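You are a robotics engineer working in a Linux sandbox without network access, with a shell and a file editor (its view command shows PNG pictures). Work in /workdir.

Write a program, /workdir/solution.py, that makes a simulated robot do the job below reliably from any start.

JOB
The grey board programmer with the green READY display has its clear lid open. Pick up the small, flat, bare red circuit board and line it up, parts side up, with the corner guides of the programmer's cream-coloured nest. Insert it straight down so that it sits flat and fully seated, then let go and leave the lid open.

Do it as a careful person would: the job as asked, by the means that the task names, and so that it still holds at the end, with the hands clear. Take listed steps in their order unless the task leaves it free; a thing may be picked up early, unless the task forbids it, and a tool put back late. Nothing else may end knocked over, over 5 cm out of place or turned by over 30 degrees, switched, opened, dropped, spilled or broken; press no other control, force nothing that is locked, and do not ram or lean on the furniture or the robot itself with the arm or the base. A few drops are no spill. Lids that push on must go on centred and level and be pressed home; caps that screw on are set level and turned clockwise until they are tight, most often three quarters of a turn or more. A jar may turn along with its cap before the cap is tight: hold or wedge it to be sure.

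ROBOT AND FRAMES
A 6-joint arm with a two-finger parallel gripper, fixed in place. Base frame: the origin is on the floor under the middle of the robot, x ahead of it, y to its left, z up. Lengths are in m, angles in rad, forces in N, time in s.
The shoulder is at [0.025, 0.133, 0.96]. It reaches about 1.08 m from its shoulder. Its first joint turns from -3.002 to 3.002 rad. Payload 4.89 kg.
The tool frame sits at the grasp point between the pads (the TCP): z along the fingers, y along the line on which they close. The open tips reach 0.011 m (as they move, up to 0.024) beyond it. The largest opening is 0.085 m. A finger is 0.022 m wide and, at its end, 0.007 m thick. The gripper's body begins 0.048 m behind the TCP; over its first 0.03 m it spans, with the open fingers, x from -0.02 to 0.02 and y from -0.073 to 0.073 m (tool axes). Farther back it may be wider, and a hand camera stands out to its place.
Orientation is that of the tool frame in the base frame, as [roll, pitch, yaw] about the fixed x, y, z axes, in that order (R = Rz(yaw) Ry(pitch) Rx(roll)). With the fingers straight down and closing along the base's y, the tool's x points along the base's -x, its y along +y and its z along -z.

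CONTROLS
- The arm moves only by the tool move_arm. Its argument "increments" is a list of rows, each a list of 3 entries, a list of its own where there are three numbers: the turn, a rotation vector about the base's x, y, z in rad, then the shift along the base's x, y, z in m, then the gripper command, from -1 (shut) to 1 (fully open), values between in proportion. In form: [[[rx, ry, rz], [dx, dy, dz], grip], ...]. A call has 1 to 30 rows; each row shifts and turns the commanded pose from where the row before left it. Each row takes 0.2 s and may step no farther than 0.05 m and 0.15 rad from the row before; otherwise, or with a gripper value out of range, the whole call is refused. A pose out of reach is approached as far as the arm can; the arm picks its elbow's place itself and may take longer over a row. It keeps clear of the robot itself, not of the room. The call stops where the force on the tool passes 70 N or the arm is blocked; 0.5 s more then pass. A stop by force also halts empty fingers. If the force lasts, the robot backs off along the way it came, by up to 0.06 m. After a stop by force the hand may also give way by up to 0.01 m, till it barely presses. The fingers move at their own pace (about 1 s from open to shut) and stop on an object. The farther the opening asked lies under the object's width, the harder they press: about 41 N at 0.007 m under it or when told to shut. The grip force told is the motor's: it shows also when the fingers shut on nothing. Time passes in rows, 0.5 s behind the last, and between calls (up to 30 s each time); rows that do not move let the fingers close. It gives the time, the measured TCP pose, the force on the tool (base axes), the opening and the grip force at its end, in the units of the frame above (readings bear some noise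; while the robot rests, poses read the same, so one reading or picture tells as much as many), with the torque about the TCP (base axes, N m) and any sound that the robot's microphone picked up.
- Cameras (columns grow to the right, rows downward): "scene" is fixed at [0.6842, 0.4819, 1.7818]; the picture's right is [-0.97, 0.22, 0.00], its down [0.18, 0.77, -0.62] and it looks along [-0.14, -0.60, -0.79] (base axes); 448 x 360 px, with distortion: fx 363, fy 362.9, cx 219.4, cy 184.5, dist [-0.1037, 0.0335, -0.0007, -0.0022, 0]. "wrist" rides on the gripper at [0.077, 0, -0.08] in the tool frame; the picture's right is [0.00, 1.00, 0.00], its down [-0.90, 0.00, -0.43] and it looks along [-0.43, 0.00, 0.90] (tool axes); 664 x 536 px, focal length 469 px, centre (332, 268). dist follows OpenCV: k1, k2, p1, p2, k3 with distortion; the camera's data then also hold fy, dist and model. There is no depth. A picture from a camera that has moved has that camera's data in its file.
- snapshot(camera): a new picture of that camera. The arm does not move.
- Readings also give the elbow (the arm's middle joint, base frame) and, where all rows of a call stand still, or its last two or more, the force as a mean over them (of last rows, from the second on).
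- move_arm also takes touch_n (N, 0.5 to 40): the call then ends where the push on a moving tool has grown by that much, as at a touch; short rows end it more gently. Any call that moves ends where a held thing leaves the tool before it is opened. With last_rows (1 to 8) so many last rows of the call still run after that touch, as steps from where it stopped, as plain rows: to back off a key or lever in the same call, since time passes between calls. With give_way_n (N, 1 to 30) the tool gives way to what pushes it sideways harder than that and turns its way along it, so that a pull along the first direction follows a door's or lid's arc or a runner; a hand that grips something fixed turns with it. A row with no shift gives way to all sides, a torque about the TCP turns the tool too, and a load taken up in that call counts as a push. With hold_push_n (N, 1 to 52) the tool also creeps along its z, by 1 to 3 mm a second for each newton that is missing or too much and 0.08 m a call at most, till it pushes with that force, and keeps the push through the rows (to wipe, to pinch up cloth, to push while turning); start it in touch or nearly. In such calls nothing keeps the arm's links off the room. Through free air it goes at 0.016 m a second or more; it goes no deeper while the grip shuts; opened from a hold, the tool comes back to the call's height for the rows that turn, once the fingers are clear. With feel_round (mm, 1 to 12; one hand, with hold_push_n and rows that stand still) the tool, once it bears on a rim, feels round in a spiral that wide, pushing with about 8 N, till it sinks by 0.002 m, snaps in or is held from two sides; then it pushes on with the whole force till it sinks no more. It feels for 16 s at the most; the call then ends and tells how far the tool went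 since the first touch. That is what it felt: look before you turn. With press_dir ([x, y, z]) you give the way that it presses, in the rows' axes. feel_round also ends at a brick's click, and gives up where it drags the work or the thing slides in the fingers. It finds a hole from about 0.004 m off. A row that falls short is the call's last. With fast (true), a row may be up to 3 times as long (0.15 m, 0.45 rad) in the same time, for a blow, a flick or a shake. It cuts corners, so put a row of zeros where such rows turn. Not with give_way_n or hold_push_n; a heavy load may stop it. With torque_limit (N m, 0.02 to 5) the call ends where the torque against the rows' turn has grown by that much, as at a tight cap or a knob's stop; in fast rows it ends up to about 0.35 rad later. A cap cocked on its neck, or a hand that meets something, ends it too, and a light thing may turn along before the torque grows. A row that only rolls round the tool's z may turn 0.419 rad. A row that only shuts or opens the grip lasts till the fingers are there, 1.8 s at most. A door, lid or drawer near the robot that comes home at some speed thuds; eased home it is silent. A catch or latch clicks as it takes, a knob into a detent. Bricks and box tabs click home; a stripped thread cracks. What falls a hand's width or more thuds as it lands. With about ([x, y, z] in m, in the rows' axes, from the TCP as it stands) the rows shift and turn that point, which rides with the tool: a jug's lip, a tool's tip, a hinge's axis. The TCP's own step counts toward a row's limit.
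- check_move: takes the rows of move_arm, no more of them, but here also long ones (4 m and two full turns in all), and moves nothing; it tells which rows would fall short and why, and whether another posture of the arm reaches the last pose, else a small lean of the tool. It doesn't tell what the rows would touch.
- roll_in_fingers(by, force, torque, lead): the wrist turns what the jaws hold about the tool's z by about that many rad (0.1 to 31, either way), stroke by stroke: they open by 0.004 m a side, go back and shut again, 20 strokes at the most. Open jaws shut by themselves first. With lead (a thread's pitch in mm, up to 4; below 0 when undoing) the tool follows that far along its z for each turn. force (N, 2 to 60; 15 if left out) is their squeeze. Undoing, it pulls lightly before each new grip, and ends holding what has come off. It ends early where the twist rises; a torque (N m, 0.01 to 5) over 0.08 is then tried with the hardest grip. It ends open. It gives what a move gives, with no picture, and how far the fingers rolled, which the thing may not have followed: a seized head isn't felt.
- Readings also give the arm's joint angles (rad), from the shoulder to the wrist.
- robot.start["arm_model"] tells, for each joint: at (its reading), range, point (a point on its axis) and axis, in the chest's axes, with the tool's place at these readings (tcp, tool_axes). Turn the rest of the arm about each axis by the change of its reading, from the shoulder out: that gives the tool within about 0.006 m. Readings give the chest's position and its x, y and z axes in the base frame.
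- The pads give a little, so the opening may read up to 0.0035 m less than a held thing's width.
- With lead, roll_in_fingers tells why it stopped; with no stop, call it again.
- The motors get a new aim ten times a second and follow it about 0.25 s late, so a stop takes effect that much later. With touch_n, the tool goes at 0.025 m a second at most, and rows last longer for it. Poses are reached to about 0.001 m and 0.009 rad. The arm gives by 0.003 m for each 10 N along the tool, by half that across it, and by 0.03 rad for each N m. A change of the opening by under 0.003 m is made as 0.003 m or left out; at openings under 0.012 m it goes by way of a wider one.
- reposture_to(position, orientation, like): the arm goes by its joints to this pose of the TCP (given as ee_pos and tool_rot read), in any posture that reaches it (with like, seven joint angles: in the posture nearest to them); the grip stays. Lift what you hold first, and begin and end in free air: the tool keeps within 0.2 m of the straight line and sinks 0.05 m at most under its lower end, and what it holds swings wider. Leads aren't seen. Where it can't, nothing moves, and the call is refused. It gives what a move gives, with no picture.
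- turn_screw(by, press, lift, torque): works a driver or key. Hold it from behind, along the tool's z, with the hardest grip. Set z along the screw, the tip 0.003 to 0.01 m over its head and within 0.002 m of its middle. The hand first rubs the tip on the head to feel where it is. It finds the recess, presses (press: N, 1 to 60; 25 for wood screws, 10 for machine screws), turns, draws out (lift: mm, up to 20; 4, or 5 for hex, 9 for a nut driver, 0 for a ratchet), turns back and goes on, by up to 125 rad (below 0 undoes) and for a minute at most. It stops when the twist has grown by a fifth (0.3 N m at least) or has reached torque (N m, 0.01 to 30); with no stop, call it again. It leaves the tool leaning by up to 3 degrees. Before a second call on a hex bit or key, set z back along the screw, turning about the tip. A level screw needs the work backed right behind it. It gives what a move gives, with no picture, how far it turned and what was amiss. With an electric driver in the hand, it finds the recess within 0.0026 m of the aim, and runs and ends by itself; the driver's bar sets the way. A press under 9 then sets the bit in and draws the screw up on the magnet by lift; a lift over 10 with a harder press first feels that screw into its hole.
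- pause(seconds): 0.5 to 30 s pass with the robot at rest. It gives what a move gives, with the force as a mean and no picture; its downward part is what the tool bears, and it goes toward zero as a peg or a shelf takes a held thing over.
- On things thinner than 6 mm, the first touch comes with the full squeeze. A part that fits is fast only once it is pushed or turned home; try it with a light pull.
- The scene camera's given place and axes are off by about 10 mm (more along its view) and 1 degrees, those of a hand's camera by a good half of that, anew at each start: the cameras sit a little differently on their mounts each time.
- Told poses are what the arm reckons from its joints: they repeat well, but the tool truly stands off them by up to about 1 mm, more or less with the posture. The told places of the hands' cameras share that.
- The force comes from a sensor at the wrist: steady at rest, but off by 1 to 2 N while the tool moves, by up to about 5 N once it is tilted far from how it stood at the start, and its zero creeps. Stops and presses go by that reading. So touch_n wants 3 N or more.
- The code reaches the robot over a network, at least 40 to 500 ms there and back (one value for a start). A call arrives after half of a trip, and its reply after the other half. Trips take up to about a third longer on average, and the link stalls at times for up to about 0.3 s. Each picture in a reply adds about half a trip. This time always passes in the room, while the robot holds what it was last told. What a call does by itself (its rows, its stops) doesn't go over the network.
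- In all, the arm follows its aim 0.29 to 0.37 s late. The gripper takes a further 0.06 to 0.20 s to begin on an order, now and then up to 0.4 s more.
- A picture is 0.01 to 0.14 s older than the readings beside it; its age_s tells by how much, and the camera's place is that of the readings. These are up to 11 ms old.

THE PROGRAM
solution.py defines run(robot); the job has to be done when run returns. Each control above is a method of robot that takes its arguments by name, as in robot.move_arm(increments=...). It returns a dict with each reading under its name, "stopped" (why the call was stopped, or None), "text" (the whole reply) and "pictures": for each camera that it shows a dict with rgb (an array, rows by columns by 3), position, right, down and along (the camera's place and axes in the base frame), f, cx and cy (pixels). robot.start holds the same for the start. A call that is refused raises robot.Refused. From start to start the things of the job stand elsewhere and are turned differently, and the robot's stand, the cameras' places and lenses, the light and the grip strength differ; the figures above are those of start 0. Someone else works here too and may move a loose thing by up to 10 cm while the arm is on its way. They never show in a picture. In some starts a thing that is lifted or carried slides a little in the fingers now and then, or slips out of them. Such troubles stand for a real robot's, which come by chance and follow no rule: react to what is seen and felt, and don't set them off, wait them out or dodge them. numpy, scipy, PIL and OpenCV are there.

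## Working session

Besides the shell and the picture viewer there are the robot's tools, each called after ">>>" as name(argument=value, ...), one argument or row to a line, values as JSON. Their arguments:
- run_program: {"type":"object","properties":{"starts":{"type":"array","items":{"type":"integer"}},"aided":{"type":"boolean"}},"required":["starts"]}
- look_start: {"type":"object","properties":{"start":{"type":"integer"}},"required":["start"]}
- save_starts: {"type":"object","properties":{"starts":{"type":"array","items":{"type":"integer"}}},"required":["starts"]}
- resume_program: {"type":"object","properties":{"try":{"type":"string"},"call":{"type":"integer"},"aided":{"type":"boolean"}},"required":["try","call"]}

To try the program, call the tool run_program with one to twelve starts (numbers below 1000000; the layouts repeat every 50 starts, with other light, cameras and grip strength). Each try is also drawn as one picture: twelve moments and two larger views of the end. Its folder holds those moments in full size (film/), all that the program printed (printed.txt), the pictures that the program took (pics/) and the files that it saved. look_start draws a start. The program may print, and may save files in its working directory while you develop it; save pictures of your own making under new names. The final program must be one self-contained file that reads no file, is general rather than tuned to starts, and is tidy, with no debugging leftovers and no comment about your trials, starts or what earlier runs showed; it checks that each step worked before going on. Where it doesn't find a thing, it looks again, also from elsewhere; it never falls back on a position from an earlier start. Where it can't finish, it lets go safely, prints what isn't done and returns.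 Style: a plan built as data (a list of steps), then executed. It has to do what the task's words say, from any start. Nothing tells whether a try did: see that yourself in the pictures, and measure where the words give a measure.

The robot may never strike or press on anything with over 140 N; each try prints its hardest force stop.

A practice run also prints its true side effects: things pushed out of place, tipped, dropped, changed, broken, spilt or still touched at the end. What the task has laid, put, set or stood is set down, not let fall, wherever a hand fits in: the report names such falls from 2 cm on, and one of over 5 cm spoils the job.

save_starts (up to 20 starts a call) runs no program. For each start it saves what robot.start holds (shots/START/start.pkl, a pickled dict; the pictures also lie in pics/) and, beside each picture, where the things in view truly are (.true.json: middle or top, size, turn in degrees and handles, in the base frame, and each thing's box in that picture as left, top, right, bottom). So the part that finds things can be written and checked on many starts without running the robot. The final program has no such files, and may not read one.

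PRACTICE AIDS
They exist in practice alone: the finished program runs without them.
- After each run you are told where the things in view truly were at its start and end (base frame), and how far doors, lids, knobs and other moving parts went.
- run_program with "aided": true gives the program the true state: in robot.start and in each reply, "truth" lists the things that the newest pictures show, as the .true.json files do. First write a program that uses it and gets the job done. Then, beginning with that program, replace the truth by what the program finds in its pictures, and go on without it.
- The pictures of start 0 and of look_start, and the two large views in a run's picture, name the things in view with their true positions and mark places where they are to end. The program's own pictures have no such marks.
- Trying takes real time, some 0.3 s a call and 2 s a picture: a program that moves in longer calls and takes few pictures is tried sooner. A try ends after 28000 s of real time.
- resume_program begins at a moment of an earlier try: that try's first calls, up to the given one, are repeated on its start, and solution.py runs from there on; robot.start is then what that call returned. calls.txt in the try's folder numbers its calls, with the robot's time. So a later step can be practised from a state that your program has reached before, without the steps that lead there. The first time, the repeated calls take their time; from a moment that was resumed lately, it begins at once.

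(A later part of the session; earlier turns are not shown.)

>>> run_program(
  starts=[236,237,238,239,240,241,242,243,244,245,246,247],
)

```text
start 236: the program ran to its end; ended at 114 s after 74 calls; force stops 0; side effects: none; picture: runs/040_start236/film.png
truly, at the start (base frame, m): circuit board middle [0.818, 0.064, 0.906], turned -145.0 degrees; programmer's nest top [0.847, -0.25, 0.942], turned -90.0 degrees
truly, at the end (base frame, m): circuit board middle [0.847, -0.25, 0.945], turned -90.0 degrees; programmer's nest top [0.847, -0.25, 0.942], turned -90.0 degrees
truly, parts that move: programmer lid turns from 0 (shut) to 105 (open) degrees: 105 at the start, 105 to 105 on the way, 105 at the end; flash button slides from 0 (shut) to 2 (open) mm: -0 at the start, -0 to -0 on the way, -0 at the end; hand pump plunger slides from 0 (shut) to 35 (open) mm: -0 at the start, -0 to -0 on the way, -0 at the end; red vent tap turns from 0 (shut) to 90 (open) degrees: 90 at the start, 90 to 90 on the way, 90 at the end; ribbed union nut turns from 0 (shut) to 360 (open) degrees: -0 at the start, -0 to -0 on the way, -0 at the end; board test button slides from 0 (shut) to 0 (open) mm: -0 at the start, -0 to -0 on the way, -0 at the end; grey union nut turns from 0 (shut) to 360 (open) degrees: 0 at the start, 0 to 0 on the way, 0 at the end
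The board is seated in the nest and the hand is clear.

start 237: the program ran to its end; ended at 87 s after 65 calls; force stops 0; side effects: none; picture: runs/040_start237/film.png
truly, at the start (base frame, m): circuit board middle [0.911, -0.07, 0.906], turned -47.0 degrees; programmer's nest top [0.797, -0.3, 0.942], turned -90.0 degrees
truly, at the end (base frame, m): circuit board middle [0.797, -0.3, 0.945], turned -90.0 degrees; programmer's nest top [0.797, -0.3, 0.942], turned -90.0 degrees
truly, parts that move: programmer lid turns from 0 (shut) to 105 (open) degrees: 105 at the start, 105 to 105 on the way, 105 at the end; hand pump plunger slides from 0 (shut) to 35 (open) mm: -0 at the start, -0 to -0 on the way, -0 at the end; flash button slides from 0 (shut) to 2 (open) mm: -0 at the start, -0 to -0 on the way, -0 at the end; red vent tap turns from 0 (shut) to 90 (open) degrees: 90 at the start, 90 to 90 on the way, 90 at the end; ribbed union nut turns from 0 (shut) to 360 (open) degrees: -0 at the start, -0 to -0 on the way, -0 at the end; board test button slides from 0 (shut) to 0 (open) mm: -0 at the start, -0 to -0 on the way, -0 at the end
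The board is seated in the nest and the hand is clear.

start 238: the program ran to its end; ended at 122 s after 93 calls; force stops 0; side effects: none; picture: runs/040_start238/film.png
truly, at the start (base frame, m): circuit board middle [1.021, 0.152, 0.906], turned 95.0 degrees; programmer's nest top [0.747, -0.25, 0.942], turned -90.0 degrees; flash button middle [0.677, -0.293, 0.943], slid to -0.0 (shut 0.0, open 0.002); hand pump plunger middle [0.766, -0.41, 1.022], slid to -0.0 (shut 0.0, open 0.035); board programmer middle [0.735, -0.25, 0.927], turned -90.0 degrees; programmer lid middle [0.82, -0.25, 1.008], turned to 105.0 degrees (shut 0.0, open 105.0); red vent tap middle [0.722, -0.492, 0.953], turned to 90.0 degrees (shut 0.0, open 90.0); air proof tester middle [0.73, -0.45, 0.942], turned -90.0 degrees; display lens middle [0.73, -0.03, 0.904], turned -90.0 degrees
truly, at the end (base frame, m): circuit board middle [0.747, -0.25, 0.945], turned -90.0 degrees; programmer's nest top [0.747, -0.25, 0.942], turned -90.0 degrees; flash button middle [0.677, -0.293, 0.943], slid to -0.0 (shut 0.0, open 0.002); hand pump plunger middle [0.766, -0.41, 1.022], slid to -0.0 (shut 0.0, open 0.035); board programmer middle [0.735, -0.25, 0.927], turned -90.0 degrees; programmer lid middle [0.82, -0.25, 1.008], turned to 105.0 degrees (shut 0.0, open 105.0); red vent tap middle [0.722, -0.492, 0.953], turned to 90.0 degrees (shut 0.0, open 90.0); air proof tester middle [0.73, -0.45, 0.942], turned -90.0 degrees; brass port plug middle [0.766, -0.484, 0.96], turned -90.0 degrees; display lens middle [0.73, -0.03, 0.904], turned -90.0 degrees
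truly, parts that move: flash button slides from 0 (shut) to 2 (open) mm: -0 at the start, -0 to -0 on the way, -0 at the end; hand pump plunger slides from 0 (shut) to 35 (open) mm: -0 at the start, -0 to -0 on the way, -0 at the end; programmer lid turns from 0 (shut) to 105 (open) degrees: 105 at the start, 105 to 105 on the way, 105 at the end; red vent tap turns from 0 (shut) to 90 (open) degrees: 90 at the start, 90 to 90 on the way, 90 at the end; ribbed union nut turns from 0 (shut) to 360 (open) degrees: -0 at the start, -0 to -0 on the way, -0 at the end; grey union nut turns from 0 (shut) to 360 (open) degrees: 0 at the start, 0 to 0 on the way, 0 at the end; meter power button slides from 0 (shut) to 1 (open) mm: -0 at the start, -0 to -0 on the way, -0 at the end; board test button slides from 0 (shut) to 0 (open) mm: -0 at the start, -0 to -0 on the way, -0 at the end
check the grip: this grip doesn't fit the nest, so the board is laid down for a new one
The board is seated in the nest and the hand is clear.

start 239: the program ran to its end; ended at 103 s after 89 calls; force stops 0; side effects: none; picture: runs/040_start239/film.png
truly, at the start (base frame, m): circuit board middle [0.811, -0.055, 0.906], turned 42.0 degrees; programmer's nest top [0.747, -0.25, 0.942], turned -90.0 degrees; display lens middle [0.73, -0.03, 0.904], turned -90.0 degrees; programmer lid middle [0.82, -0.25, 1.008], turned to 105.0 degrees (shut 0.0, open 105.0); flash button middle [0.677, -0.293, 0.943], slid to -0.0 (shut 0.0, open 0.002); probe lead plug middle [0.77, 0.221, 0.905], turned 76.0 degrees; board programmer middle [0.735, -0.25, 0.927], turned -90.0 degrees; four-pin plug middle [0.867, 0.051, 0.905], turned 20.0 degrees; white probe lead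 middle [0.796, 0.235, 0.905]
truly, at the end (base frame, m): circuit board middle [0.747, -0.25, 0.945], turned -90.0 degrees; programmer's nest top [0.747, -0.25, 0.942], turned -90.0 degrees; display lens middle [0.73, -0.03, 0.904], turned -90.0 degrees; programmer lid middle [0.82, -0.25, 1.008], turned to 105.0 degrees (shut 0.0, open 105.0); flash button middle [0.677, -0.293, 0.943], slid to -0.0 (shut 0.0, open 0.002); probe lead plug middle [0.77, 0.221, 0.905], turned 76.0 degrees; board programmer middle [0.735, -0.25, 0.927], turned -90.0 degrees; four-pin plug middle [0.867, 0.051, 0.905], turned 20.0 degrees; white probe lead middle [0.796, 0.235, 0.905]
truly, parts that move: programmer lid turns from 0 (shut) to 105 (open) degrees: 105 at the start, 105 to 105 on the way, 105 at the end; flash button slides from 0 (shut) to 2 (open) mm: -0 at the start, -0 to -0 on the way, -0 at the end; hand pump plunger slides from 0 (shut) to 35 (open) mm: -0 at the start, -0 to -0 on the way, -0 at the end; red vent tap turns from 0 (shut) to 90 (open) degrees: 90 at the start, 90 to 90 on the way, 90 at the end; board test button slides from 0 (shut) to 0 (open) mm: -0 at the start, -0 to -0 on the way, -0 at the end; ribbed union nut turns from 0 (shut) to 360 (open) degrees: -0 at the start, -0 to -0 on the way, -0 at the end
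pinch the board: the board isn't where it was
The board is seated in the nest and the hand is clear.

start 240: the program ran to its end; ended at 509 s after 312 calls; force stops 0; side effects: none; picture: runs/040_start240/film.png
truly, at the start (base frame, m): circuit board middle [0.861, 0.109, 0.906], turned 119.0 degrees; programmer's nest top [0.797, -0.2, 0.942], turned -90.0 degrees
truly, at the end (base frame, m): circuit board middle [0.797, -0.2, 0.945], turned -90.0 degrees; programmer's nest top [0.797, -0.2, 0.942], turned -90.0 degrees
truly, parts that move: programmer lid turns from 0 (shut) to 105 (open) degrees: 105 at the start, 105 to 105 on the way, 105 at the end; hand pump plunger slides from 0 (shut) to 35 (open) mm: -0 at the start, -0 to -0 on the way, -0 at the end; red vent tap turns from 0 (shut) to 90 (open) degrees: 90 at the start, 90 to 90 on the way, 90 at the end; flash button slides from 0 (shut) to 2 (open) mm: -0 at the start, -0 to -0 on the way, -0 at the end; ribbed union nut turns from 0 (shut) to 360 (open) degrees: -0 at the start, -0 to -0 on the way, -0 at the end; meter power button slides from 0 (shut) to 1 (open) mm: -0 at the start, -0 to -0 on the way, -0 at the end; board test button slides from 0 (shut) to 0 (open) mm: -0 at the start, -0 to 0.2 on the way, -0 at the end; grey union nut turns from 0 (shut) to 360 (open) degrees: 0 at the start, 0 to 0 on the way, 0 at the end
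carry the board to the programmer: stopped in row 10: the held thing left the tool
check the grip: this grip doesn't fit the nest, so the board is laid down for a new one
empty the hand: stopped in row 1: the held thing left the tool
carry the board to the programmer: stopped in row 8: the held thing left the tool
check the grip: this grip doesn't fit the nest, so the board is laid down for a new one
carry the board to the programmer: stopped in row 5: the held thing left the tool
check the grip: this grip doesn't fit the nest, so the board is laid down for a new one
pinch the board: stopped in row 3: the held thing left the tool
carry the board to the programmer: stopped in row 8: the held thing left the tool
check the grip: this grip doesn't fit the nest, so the board is laid down for a new one
carry the board to the programmer: stopped in row 9: the held thing left the tool
check the grip: this grip doesn't fit the nest, so the board is laid down for a new one
The board is seated in the nest and the hand is clear.

start 241: the program ran to its end; ended at 94 s after 68 calls; force stops 0; side effects: none; picture: runs/040_start241/film.png
truly, at the start (base frame, m): circuit board middle [0.693, 0.079, 0.906], turned -136.0 degrees; programmer's nest top [0.747, -0.25, 0.942], turned -90.0 degrees
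truly, at the end (base frame, m): circuit board middle [0.747, -0.25, 0.945], turned -90.0 degrees; programmer's nest top [0.747, -0.25, 0.942], turned -90.0 degrees
truly, parts that move: programmer lid turns from 0 (shut) to 105 (open) degrees: 105 at the start, 105 to 105 on the way, 105 at the end; flash button slides from 0 (shut) to 2 (open) mm: -0 at the start, -0 to -0 on the way, -0 at the end; hand pump plunger slides from 0 (shut) to 35 (open) mm: -0 at the start, -0 to -0 on the way, -0 at the end; red vent tap turns from 0 (shut) to 90 (open) degrees: 90 at the start, 90 to 90 on the way, 90 at the end; ribbed union nut turns from 0 (shut) to 360 (open) degrees: -0 at the start, -0 to -0 on the way, -0 at the end; board test button slides from 0 (shut) to 0 (open) mm: -0 at the start, -0 to -0 on the way, -0 at the end
The board is seated in the nest and the hand is clear.

start 242: the program ran to its end; ended at 143 s after 116 calls; force stops 0; side effects: none; picture: runs/040_start242/film.png
truly, at the start (base frame, m): circuit board middle [0.79, 0.011, 0.906], turned 112.0 degrees; programmer's nest top [0.797, -0.3, 0.942], turned -90.0 degrees; display lens middle [0.78, -0.08, 0.904], turned -90.0 degrees; flash button middle [0.727, -0.343, 0.943], slid to -0.0 (shut 0.0, open 0.002)
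truly, at the end (base frame, m): circuit board middle [0.797, -0.3, 0.945], turned -90.0 degrees; programmer's nest top [0.797, -0.3, 0.942], turned -90.0 degrees; display lens middle [0.78, -0.081, 0.904], turned -90.0 degrees; flash button middle [0.727, -0.343, 0.943], slid to -0.0 (shut 0.0, open 0.002)
truly, parts that move: flash button slides from 0 (shut) to 2 (open) mm: -0 at the start, -0 to -0 on the way, -0 at the end; programmer lid turns from 0 (shut) to 105 (open) degrees: 105 at the start, 105 to 105 on the way, 105 at the end; hand pump plunger slides from 0 (shut) to 35 (open) mm: -0 at the start, -0 to -0 on the way, -0 at the end; red vent tap turns from 0 (shut) to 90 (open) degrees: 90 at the start, 90 to 90 on the way, 90 at the end; ribbed union nut turns from 0 (shut) to 360 (open) degrees: -0 at the start, -0 to -0 on the way, -0 at the end; meter power button slides from 0 (shut) to 1 (open) mm: -0 at the start, -0 to -0 on the way, -0 at the end; board test button slides from 0 (shut) to 0 (open) mm: -0 at the start, -0 to -0 on the way, -0 at the end; grey union nut turns from 0 (shut) to 360 (open) degrees: -0 at the start, -0 to -0 on the way, -0 at the end
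carry the board to the programmer: stopped in row 15: the held thing left the tool
check the grip: this grip doesn't fit the nest, so the board is laid down for a new one
empty the hand: stopped in row 4: the held thing left the tool
The board is seated in the nest and the hand is clear.

start 243: the program ran to its end; ended at 72 s after 65 calls; force stops 0; side effects: none; picture: runs/040_start243/film.png
truly, at the start (base frame, m): circuit board middle [0.935, -0.012, 0.906], turned -57.0 degrees; programmer's nest top [0.847, -0.25, 0.942], turned -90.0 degrees
truly, at the end (base frame, m): circuit board middle [0.847, -0.25, 0.945], turned -90.0 degrees; programmer's nest top [0.847, -0.25, 0.942], turned -90.0 degrees
truly, parts that move: hand pump plunger slides from 0 (shut) to 35 (open) mm: -0 at the start, -0 to -0 on the way, -0 at the end; programmer lid turns from 0 (shut) to 105 (open) degrees: 105 at the start, 105 to 105 on the way, 105 at the end; flash button slides from 0 (shut) to 2 (open) mm: -0 at the start, -0 to -0 on the way, -0 at the end; red vent tap turns from 0 (shut) to 90 (open) degrees: 90 at the start, 90 to 90 on the way, 90 at the end; ribbed union nut turns from 0 (shut) to 360 (open) degrees: -0 at the start, -0 to -0 on the way, -0 at the end; board test button slides from 0 (shut) to 0 (open) mm: -0 at the start, -0 to -0 on the way, -0 at the end
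The board is seated in the nest and the hand is clear.

start 244: the program ran to its end; ended at 104 s after 68 calls; force stops 0; side effects: none; picture: runs/040_start244/film.png
truly, at the start (base frame, m): circuit board middle [0.707, 0.118, 0.906], turned 42.0 degrees; programmer's nest top [0.747, -0.25, 0.942], turned -90.0 degrees; flash button middle [0.677, -0.293, 0.943], slid to -0.0 (shut 0.0, open 0.002); display lens middle [0.73, -0.03, 0.904], turned -90.0 degrees
truly, at the end (base frame, m): circuit board middle [0.747, -0.25, 0.945], turned -90.0 degrees; programmer's nest top [0.747, -0.25, 0.942], turned -90.0 degrees; display lens middle [0.73, -0.03, 0.904], turned -90.0 degrees
truly, parts that move: flash button slides from 0 (shut) to 2 (open) mm: -0 at the start, -0 to -0 on the way, -0 at the end; programmer lid turns from 0 (shut) to 105 (open) degrees: 105 at the start, 105 to 105 on the way, 105 at the end; hand pump plunger slides from 0 (shut) to 35 (open) mm: -0 at the start, -0 to -0 on the way, -0 at the end; red vent tap turns from 0 (shut) to 90 (open) degrees: 90 at the start, 90 to 90 on the way, 90 at the end; ribbed union nut turns from 0 (shut) to 360 (open) degrees: -0 at the start, -0 to -0 on the way, -0 at the end; board test button slides from 0 (shut) to 0 (open) mm: -0 at the start, -0 to -0 on the way, -0 at the end
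The board is seated in the nest and the hand is clear.

start 245: the program ran to its end; ended at 174 s after 93 calls; force stops 0; side effects: none; picture: runs/040_start245/film.png
truly, at the start (base frame, m): circuit board middle [1.057, 0.163, 0.906], turned 137.0 degrees; programmer's nest top [0.747, -0.2, 0.942], turned -90.0 degrees; flash button middle [0.677, -0.243, 0.943], slid to -0.0 (shut 0.0, open 0.002); hand pump plunger middle [0.766, -0.36, 1.022], slid to -0.0 (shut 0.0, open 0.035); red vent tap middle [0.722, -0.442, 0.953], turned to 90.0 degrees (shut 0.0, open 90.0); air proof tester middle [0.73, -0.4, 0.942], turned -90.0 degrees; board programmer middle [0.735, -0.2, 0.927], turned -90.0 degrees; brass port plug middle [0.766, -0.434, 0.96], turned -90.0 degrees; programmer lid middle [0.82, -0.2, 1.008], turned to 105.0 degrees (shut 0.0, open 105.0)
truly, at the end (base frame, m): circuit board middle [0.747, -0.2, 0.945], turned -90.0 degrees; programmer's nest top [0.747, -0.2, 0.942], turned -90.0 degrees; flash button middle [0.677, -0.243, 0.943], slid to -0.0 (shut 0.0, open 0.002); hand pump plunger middle [0.766, -0.36, 1.022], slid to -0.0 (shut 0.0, open 0.035); red vent tap middle [0.722, -0.442, 0.953], turned to 90.0 degrees (shut 0.0, open 90.0); air proof tester middle [0.73, -0.4, 0.942], turned -90.0 degrees; board programmer middle [0.735, -0.2, 0.927], turned -90.0 degrees; brass port plug middle [0.766, -0.434, 0.96], turned -90.0 degrees; programmer lid middle [0.82, -0.2, 1.008], turned to 105.0 degrees (shut 0.0, open 105.0)
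truly, parts that move: flash button slides from 0 (shut) to 2 (open) mm: -0 at the start, -0 to -0 on the way, -0 at the end; hand pump plunger slides from 0 (shut) to 35 (open) mm: -0 at the start, -0 to -0 on the way, -0 at the end; red vent tap turns from 0 (shut) to 90 (open) degrees: 90 at the start, 90 to 90 on the way, 90 at the end; programmer lid turns from 0 (shut) to 105 (open) degrees: 105 at the start, 105 to 105 on the way, 105 at the end; ribbed union nut turns from 0 (shut) to 360 (open) degrees: -0 at the start, -0 to -0 on the way, -0 at the end; grey union nut turns from 0 (shut) to 360 (open) degrees: 0 at the start, 0 to 0 on the way, 0 at the end; meter power button slides from 0 (shut) to 1 (open) mm: -0 at the start, -0 to -0 on the way, -0 at the end; board test button slides from 0 (shut) to 0 (open) mm: -0 at the start, -0 to -0 on the way, -0 at the end
check the grip: this grip doesn't fit the nest, so the board is laid down for a new one
The board is seated in the nest and the hand is clear.

start 246: the program ran to its end; ended at 80 s after 67 calls; force stops 0; side effects: none; picture: runs/040_start246/film.png
truly, at the start (base frame, m): circuit board middle [0.902, 0.004, 0.906], turned -92.0 degrees; programmer's nest top [0.797, -0.2, 0.942], turned -90.0 degrees
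truly, at the end (base frame, m): circuit board middle [0.797, -0.2, 0.945], turned -90.0 degrees; programmer's nest top [0.797, -0.2, 0.942], turned -90.0 degrees
truly, parts that move: programmer lid turns from 0 (shut) to 105 (open) degrees: 105 at the start, 105 to 105 on the way, 105 at the end; hand pump plunger slides from 0 (shut) to 35 (open) mm: -0 at the start, -0 to -0 on the way, -0 at the end; red vent tap turns from 0 (shut) to 90 (open) degrees: 90 at the start, 90 to 90 on the way, 90 at the end; flash button slides from 0 (shut) to 2 (open) mm: -0 at the start, -0 to -0 on the way, -0 at the end; ribbed union nut turns from 0 (shut) to 360 (open) degrees: -0 at the start, -0 to -0 on the way, -0 at the end; board test button slides from 0 (shut) to 0 (open) mm: -0 at the start, -0 to -0 on the way, -0 at the end
The board is seated in the nest and the hand is clear.

start 247: the program ran to its end; ended at 101 s after 88 calls; force stops 0; side effects: none; picture: runs/040_start247/film.png
truly, at the start (base frame, m): circuit board middle [0.813, -0.024, 0.906], turned -3.0 degrees; programmer's nest top [0.747, -0.25, 0.942], turned -90.0 degrees
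truly, at the end (base frame, m): circuit board middle [0.747, -0.25, 0.945], turned -90.0 degrees; programmer's nest top [0.747, -0.25, 0.942], turned -90.0 degrees
truly, parts that move: programmer lid turns from 0 (shut) to 105 (open) degrees: 105 at the start, 105 to 105 on the way, 105 at the end; flash button slides from 0 (shut) to 2 (open) mm: -0 at the start, -0 to -0 on the way, -0 at the end; hand pump plunger slides from 0 (shut) to 35 (open) mm: -0 at the start, -0 to -0 on the way, -0 at the end; red vent tap turns from 0 (shut) to 90 (open) degrees: 90 at the start, 90 to 90 on the way, 90 at the end; ribbed union nut turns from 0 (shut) to 360 (open) degrees: 0 at the start, 0 to 0 on the way, 0 at the end; board test button slides from 0 (shut) to 0 (open) mm: -0 at the start, -0 to -0 on the way, -0 at the end
carry the board to the programmer: stopped in row 1: the held thing left the tool
The board is seated in the nest and the hand is clear.
```

```bash
cd /workdir && ls runs/040_start240 && cat runs/040_start240/printed.txt | wc -l && python - <<'EOF'
import glob,cv2,numpy as np
fs=sorted(glob.glob('runs/040_start240/pics/*wrist.png'))[8:]
print(len(fs))
ims=[]
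for f in fs:
    a=cv2.imread(f)[120:]; a=cv2.resize(a,(200,125),interpolation=cv2.INTER_AREA)
    cv2.putText(a,f.split('/')[-1][:3],(2,12),0,.45,(0,255,255),1); ims.append(a)
while len(ims)%8: ims.append(np.zeros_like(ims[0]))
cv2.imwrite('pics/m240.png',np.vstack([np.hstack(ims[i:i+8]) for i in range(0,len(ims),8)]))
EOF
grep -l "board test button" runs/*/*.txt 2>/dev/null | head -3
```

```text
calls.txt
film
film.png
pics
printed.txt
solution.py
13
52
```

View /workdir/pics/m240.png

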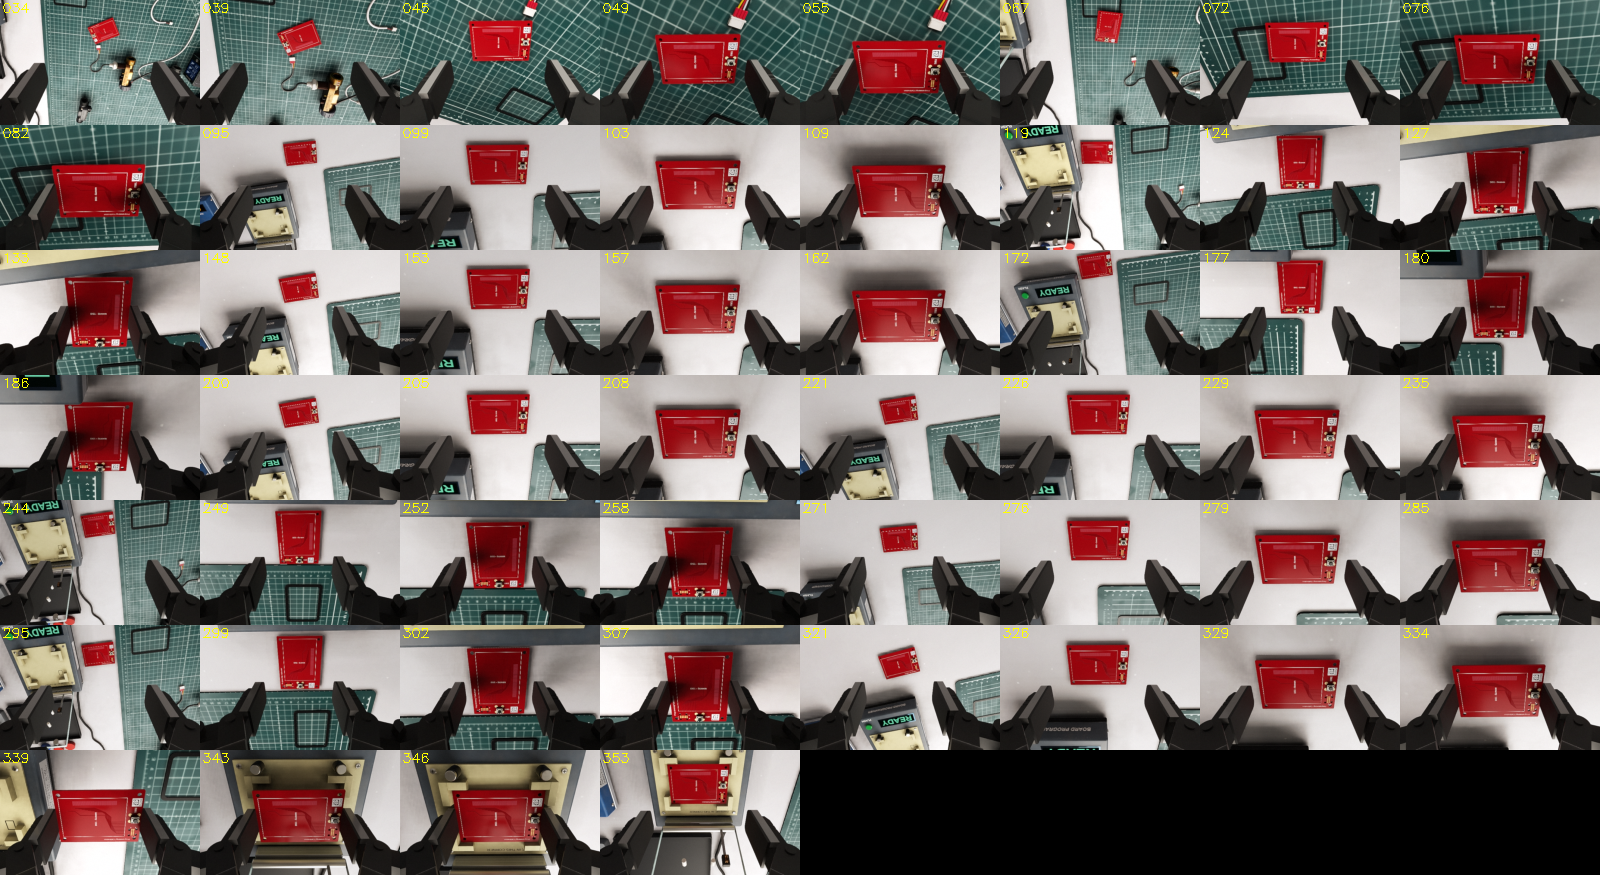

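```bash
cd /workdir && python - <<'EOF'
import glob,re,numpy as np
rows=[]
for d in sorted(glob.glob('runs/03[789]_start*')):
    L=open(d+'/log.txt').read()
    g=[float(x) for x in re.findall(r'check_hold.* g ([\d.]+)',L)]
    w=[float(x) for x in re.findall(r'check_hold.* w ([\d.]+) g',L)]
    picks=len(re.findall(r'pinch_board cpu',L)); slips=L.count('STOP')
    if g: rows.append((round(np.median(g),1),picks,slips,d[-3:],max(w)))
rows.sort()
print(' | '.join(f"{r[3]}: {r[0]}N {r[2]}/{r[1]}" for r in rows))
EOF
grep -h -A0 "pinch_board cpu\|STOP" runs/037_start204/log.txt runs/038_start215/log.txt runs/039_start232/log.txt | cut -c1-40 | paste -sd' ' | cut -c1-1200; grep -n "" runs/040_start240/calls.txt | sed -n '44,56p' | paste -sd' '
```

```text
229: 17.6N 0/1 | 207: 18.7N 1/2 | 223: 18.8N 0/1 | 212: 20.0N 0/1 | 217: 20.0N 3/4 | 222: 20.2N 0/2 | 202: 21.2N 0/1 | 205: 21.6N 0/1 | 206: 21.6N 0/1 | 200: 21.9N 0/1 | 233: 22.1N 0/1 | 221: 22.4N 0/1 | 213: 23.6N 1/2 | 230: 24.4N 2/3 | 235: 25.0N 0/2 | 231: 26.2N 0/2 | 224: 26.2N 1/2 | 201: 26.9N 0/1 | 208: 28.2N 0/1 | 219: 29.6N 0/2 | 234: 30.7N 0/2 | 220: 31.0N 0/1 | 204: 31.8N 2/4 | 232: 31.8N 2/6 | 225: 31.9N 0/1 | 203: 32.1N 0/1 | 215: 32.2N 2/6 | 216: 32.3N 0/1 | 228: 35.5N 0/2 | 226: 35.8N 0/1 | 211: 36.2N 0/2 | 209: 39.4N 0/1 | 218: 40.3N 0/1 | 214: 41.6N 1/2 | 210: 42.8N 0/1
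69s pinch_board cpu0.7  --    STOP stopped in row 14: the held thin -- 96s pinch_board cpu0.7  --    STOP stopped in row 3: the held thing -- 123s pinch_board cpu0.7  -- 161s pinch_board cpu0.6  -- 53s pinch_board cpu1.3  -- 92s pinch_board cpu0.6  --    STOP stopped in row 10: the held thin -- 124s pinch_board cpu0.7  -- 161s pinch_board cpu0.9  --    STOP stopped in row 8: the held thing -- 192s pinch_board cpu0.7  -- 232s pinch_board cpu0.6  -- 44s pinch_board cpu0.6  -- 84s pinch_board cpu0.7  --    STOP stopped in row 10: the held thin -- 110s pinch_board cpu0.7  -- 144s pinch_board cpu0.6  --    STOP stopped in row 6: the held thing -- 170s pinch_board cpu0.6  -- 206s pinch_board cpu0.8 
44:44 65.7 s move_arm 45:45 66.1 s snapshot 46:46 66.8 s check_move 47:47 68.2 s move_arm 48:48 71.0 s move_arm 49:49 72.7 s move_arm 50:50 74.9 s move_arm 51:51 75.3 s check_move 52:52 76.7 s move_arm 53:53 80.1 s move_arm 54:54 80.4 s snapshot 55:55 81.5 s check_move 56:56 85.3 s move_arm
```

```bash
cd /workdir && python - <<'EOF'
import glob
snaps=[l.split()[0] for l in open('runs/040_start240/calls.txt') if 'snapshot' in l]
pics=[f.split('/')[-1][:3] for f in sorted(glob.glob('runs/040_start240/pics/*wrist.png'))[1:]]
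print(len(snaps),len(pics)); print(' '.join(f"{p}={c}" for p,c in zip(pics,snaps)))
EOF
printf 'def run(robot):\n    pass\n' > solution.py
```

```text
59 59
004=3 007=6 011=9 014=12 020=16 026=21 030=25 034=28 039=32 045=37 049=40 055=45 067=54 072=58 076=61 082=66 095=76 099=80 103=83 109=88 119=97 124=101 127=104 133=109 148=121 153=126 157=129 162=134 172=143 177=147 180=150 186=155 200=167 205=172 208=175 221=186 226=191 229=194 235=199 244=208 249=212 252=215 258=220 271=232 276=237 279=240 285=245 295=254 299=258 302=261 307=266 321=278 326=283 329=286 334=291 339=295 343=299 346=302 353=309
```

>>> resume_program(
  try="040_start240",
  call=175,
)

```text
start 240: the program ran to its end; ended at 282 s after 0 calls; force stops 0; side effects: none; picture: runs/041_start240/film.png
truly, at the start (base frame, m): circuit board middle [0.861, 0.109, 0.906], turned 119.0 degrees; programmer's nest top [0.797, -0.2, 0.942], turned -90.0 degrees
truly, at the end (base frame, m): circuit board middle [0.65, -0.1, 0.903], turned -90.0 degrees; programmer's nest top [0.797, -0.2, 0.942], turned -90.0 degrees; board test button middle [0.649, -0.071, 0.908], slid to -0.0 (shut 0.0, open 0.0); board programmer middle [0.785, -0.2, 0.927], turned -90.0 degrees; display lens middle [0.78, 0.02, 0.904], turned -90.0 degrees; programmer lid middle [0.87, -0.2, 1.008], turned to 105.0 degrees (shut 0.0, open 105.0); hand pump plunger middle [0.816, -0.36, 1.022], slid to -0.0 (shut 0.0, open 0.035); air proof tester middle [0.78, -0.4, 0.942], turned -90.0 degrees; four-pin plug middle [0.917, 0.101, 0.905], turned 20.0 degrees; red vent tap middle [0.772, -0.442, 0.953], turned to 90.0 degrees (shut 0.0, open 90.0); antistatic tray middle [0.98, -0.265, 0.906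], turned -90.0 degrees; four-core sensor lead middle [0.968, 0.105, 0.908]; white pressure sensor middle [0.953, 0.151, 0.922], turned 0.0 degrees; steel pressure sensor middle [0.95, -0.395, 0.932], turned -90.0 degrees; machined brass turbine body middle [0.976, 0.182, 0.921], turned 0.0 degrees; white probe lead middle [0.846, 0.285, 0.905]
truly, parts that move: programmer lid turns from 0 (shut) to 105 (open) degrees: 105 at the start, 105 to 105 on the way, 105 at the end; hand pump plunger slides from 0 (shut) to 35 (open) mm: -0 at the start, -0 to -0 on the way, -0 at the end; red vent tap turns from 0 (shut) to 90 (open) degrees: 90 at the start, 90 to 90 on the way, 90 at the end; ribbed union nut turns from 0 (shut) to 360 (open) degrees: -0 at the start, -0 to -0 on the way, -0 at the end; grey union nut turns from 0 (shut) to 360 (open) degrees: 0 at the start, 0 to 0 on the way, 0 at the end; board test button slides from 0 (shut) to 0 (open) mm: -0 at the start, -0 to -0 on the way, -0 at the end
```

>>> resume_program(
  try="040_start240",
  call=180,
)

```text
start 240: the program ran to its end; ended at 293 s after 0 calls; force stops 0; side effects: none; picture: runs/042_start240/film.png
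truly, at the start (base frame, m): circuit board middle [0.861, 0.109, 0.906], turned 119.0 degrees; programmer's nest top [0.797, -0.2, 0.942], turned -90.0 degrees
truly, at the end (base frame, m): circuit board middle [0.649, -0.099, 0.903], turned -90.0 degrees; programmer's nest top [0.797, -0.2, 0.942], turned -90.0 degrees; board test button middle [0.649, -0.07, 0.908], slid to -0.0 (shut 0.0, open 0.0); board programmer middle [0.785, -0.2, 0.927], turned -90.0 degrees; display lens middle [0.78, 0.02, 0.904], turned -90.0 degrees; programmer lid middle [0.87, -0.2, 1.008], turned to 105.0 degrees (shut 0.0, open 105.0); hand pump plunger middle [0.816, -0.36, 1.022], slid to -0.0 (shut 0.0, open 0.035); four-pin plug middle [0.917, 0.101, 0.905], turned 20.0 degrees; air proof tester middle [0.78, -0.4, 0.942], turned -90.0 degrees; red vent tap middle [0.772, -0.442, 0.953], turned to 90.0 degrees (shut 0.0, open 90.0); antistatic tray middle [0.98, -0.265, 0.906], turned -90.0 degrees; four-core sensor lead middle [0.968, 0.105, 0.908]; white pressure sensor middle [0.953, 0.151, 0.922], turned 0.0 degrees; steel pressure sensor middle [0.95, -0.395, 0.932], turned -90.0 degrees; machined brass turbine body middle [0.976, 0.182, 0.921], turned 0.0 degrees; white probe lead middle [0.846, 0.285, 0.905]
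truly, parts that move: board test button slides from 0 (shut) to 0 (open) mm: -0 at the start, -0 to -0 on the way, -0 at the end; programmer lid turns from 0 (shut) to 105 (open) degrees: 105 at the start, 105 to 105 on the way, 105 at the end; hand pump plunger slides from 0 (shut) to 35 (open) mm: -0 at the start, -0 to -0 on the way, -0 at the end; red vent tap turns from 0 (shut) to 90 (open) degrees: 90 at the start, 90 to 90 on the way, 90 at the end
```

```bash
cd /workdir && sed -n '175,186p' runs/040_start240/calls.txt | paste -sd' '
```

```text
175 281.2 s snapshot 176 282.7 s move_arm 177 286.9 s move_arm 178 289.2 s move_arm 179 290.8 s move_arm 180 292.4 s move_arm 181 294.6 s move_arm 182 294.9 s check_move 183 296.5 s move_arm 184 297.9 s move_arm 185 299.1 s move_arm 186 299.5 s snapshot
```

>>> resume_program(
  try="040_start240",
  call=220,
)

```text
start 240: the program ran to its end; ended at 353 s after 0 calls; force stops 0; side effects: none; picture: runs/043_start240/film.png
truly, at the start (base frame, m): circuit board middle [0.861, 0.109, 0.906], turned 119.0 degrees; programmer's nest top [0.797, -0.2, 0.942], turned -90.0 degrees
truly, at the end (base frame, m): circuit board middle [0.79, -0.093, 0.903], turned -90.0 degrees; board test button middle [0.79, -0.065, 0.908], slid to -0.0 (shut 0.0, open 0.0); board programmer middle [0.785, -0.2, 0.927], turned -90.0 degrees; display lens middle [0.78, 0.02, 0.904], turned -90.0 degrees; programmer lid middle [0.87, -0.2, 1.008], turned to 105.0 degrees (shut 0.0, open 105.0); four-pin plug middle [0.917, 0.101, 0.905], turned 20.0 degrees; antistatic tray middle [0.98, -0.265, 0.906], turned -90.0 degrees; four-core sensor lead middle [0.968, 0.105, 0.908]; hand pump plunger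 middle [0.816, -0.36, 1.022], slid to -0.0 (shut 0.0, open 0.035); white pressure sensor middle [0.953, 0.151, 0.922], turned 0.0 degrees; air proof tester middle [0.78, -0.4, 0.942], turned -90.0 degrees; thread cap middle [1.085, -0.22, 0.905], turned -90.0 degrees; machined brass turbine body middle [0.976, 0.182, 0.921], turned 0.0 degrees; steel pressure sensor middle [0.95, -0.395, 0.932], turned -90.0 degrees; thread cap middle [1.097, -0.26, 0.905], turned -90.0 degrees; thread cap middle [1.085, -0.3, 0.905], turned -90.0 degrees
truly, parts that move: board test button slides from 0 (shut) to 0 (open) mm: -0 at the start, -0 to -0 on the way, -0 at the end; programmer lid turns from 0 (shut) to 105 (open) degrees: 105 at the start, 105 to 105 on the way, 105 at the end; hand pump plunger slides from 0 (shut) to 35 (open) mm: -0 at the start, -0 to -0 on the way, -0 at the end; red vent tap turns from 0 (shut) to 90 (open) degrees: 90 at the start, 90 to 90 on the way, 90 at the end
```

>>> resume_program(
  try="040_start240",
  call=310,
)

```text
start 240: the program ran to its end; ended at 502 s after 0 calls; force stops 0; side effects: none; picture: runs/044_start240/film.png
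truly, at the start (base frame, m): circuit board middle [0.861, 0.109, 0.906], turned 119.0 degrees; programmer's nest top [0.797, -0.2, 0.942], turned -90.0 degrees
truly, at the end (base frame, m): circuit board middle [0.793, -0.094, 0.903], turned -90.0 degrees; programmer's nest top [0.797, -0.2, 0.942], turned -90.0 degrees; programmer lid middle [0.87, -0.2, 1.008], turned to 105.0 degrees (shut 0.0, open 105.0); board programmer middle [0.785, -0.2, 0.927], turned -90.0 degrees; flash button middle [0.727, -0.243, 0.943], slid to -0.0 (shut 0.0, open 0.002); board test button middle [0.793, -0.065, 0.908], slid to -0.0 (shut 0.0, open 0.0); antistatic tray middle [0.98, -0.265, 0.906], turned -90.0 degrees; air proof tester middle [0.78, -0.4, 0.942], turned -90.0 degrees; display lens middle [0.78, 0.02, 0.904], turned -90.0 degrees; steel pressure sensor middle [0.95, -0.395, 0.932], turned -90.0 degrees; steel pressure sensor middle [0.95, -0.44, 0.932], turned -90.0 degrees; thread cap middle [1.085, -0.22, 0.905], turned -90.0 degrees; sensor stand middle [0.95, -0.44, 0.907], turned -90.0 degrees; thread cap middle [1.085, -0.3, 0.905], turned -90.0 degrees; thread cap middle [1.097, -0.26, 0.905], turned -90.0 degrees; steel pressure sensor middle [0.95, -0.485, 0.932], turned -90.0 degrees
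truly, parts that move: board test button slides from 0 (shut) to 0 (open) mm: -0 at the start, -0 to -0 on the way, -0 at the end; programmer lid turns from 0 (shut) to 105 (open) degrees: 105 at the start, 105 to 105 on the way, 105 at the end; hand pump plunger slides from 0 (shut) to 35 (open) mm: -0 at the start, -0 to -0 on the way, -0 at the end; ribbed union nut turns from 0 (shut) to 360 (open) degrees: -0 at the start, -0 to -0 on the way, -0 at the end; flash button slides from 0 (shut) to 2 (open) mm: -0 at the start, -0 to -0 on the way, -0 at the end
```

```bash
cd /workdir && cp final_v3.py solution.py && cmp solution.py runs/040_start240/solution.py && echo same
```

```text
same
```

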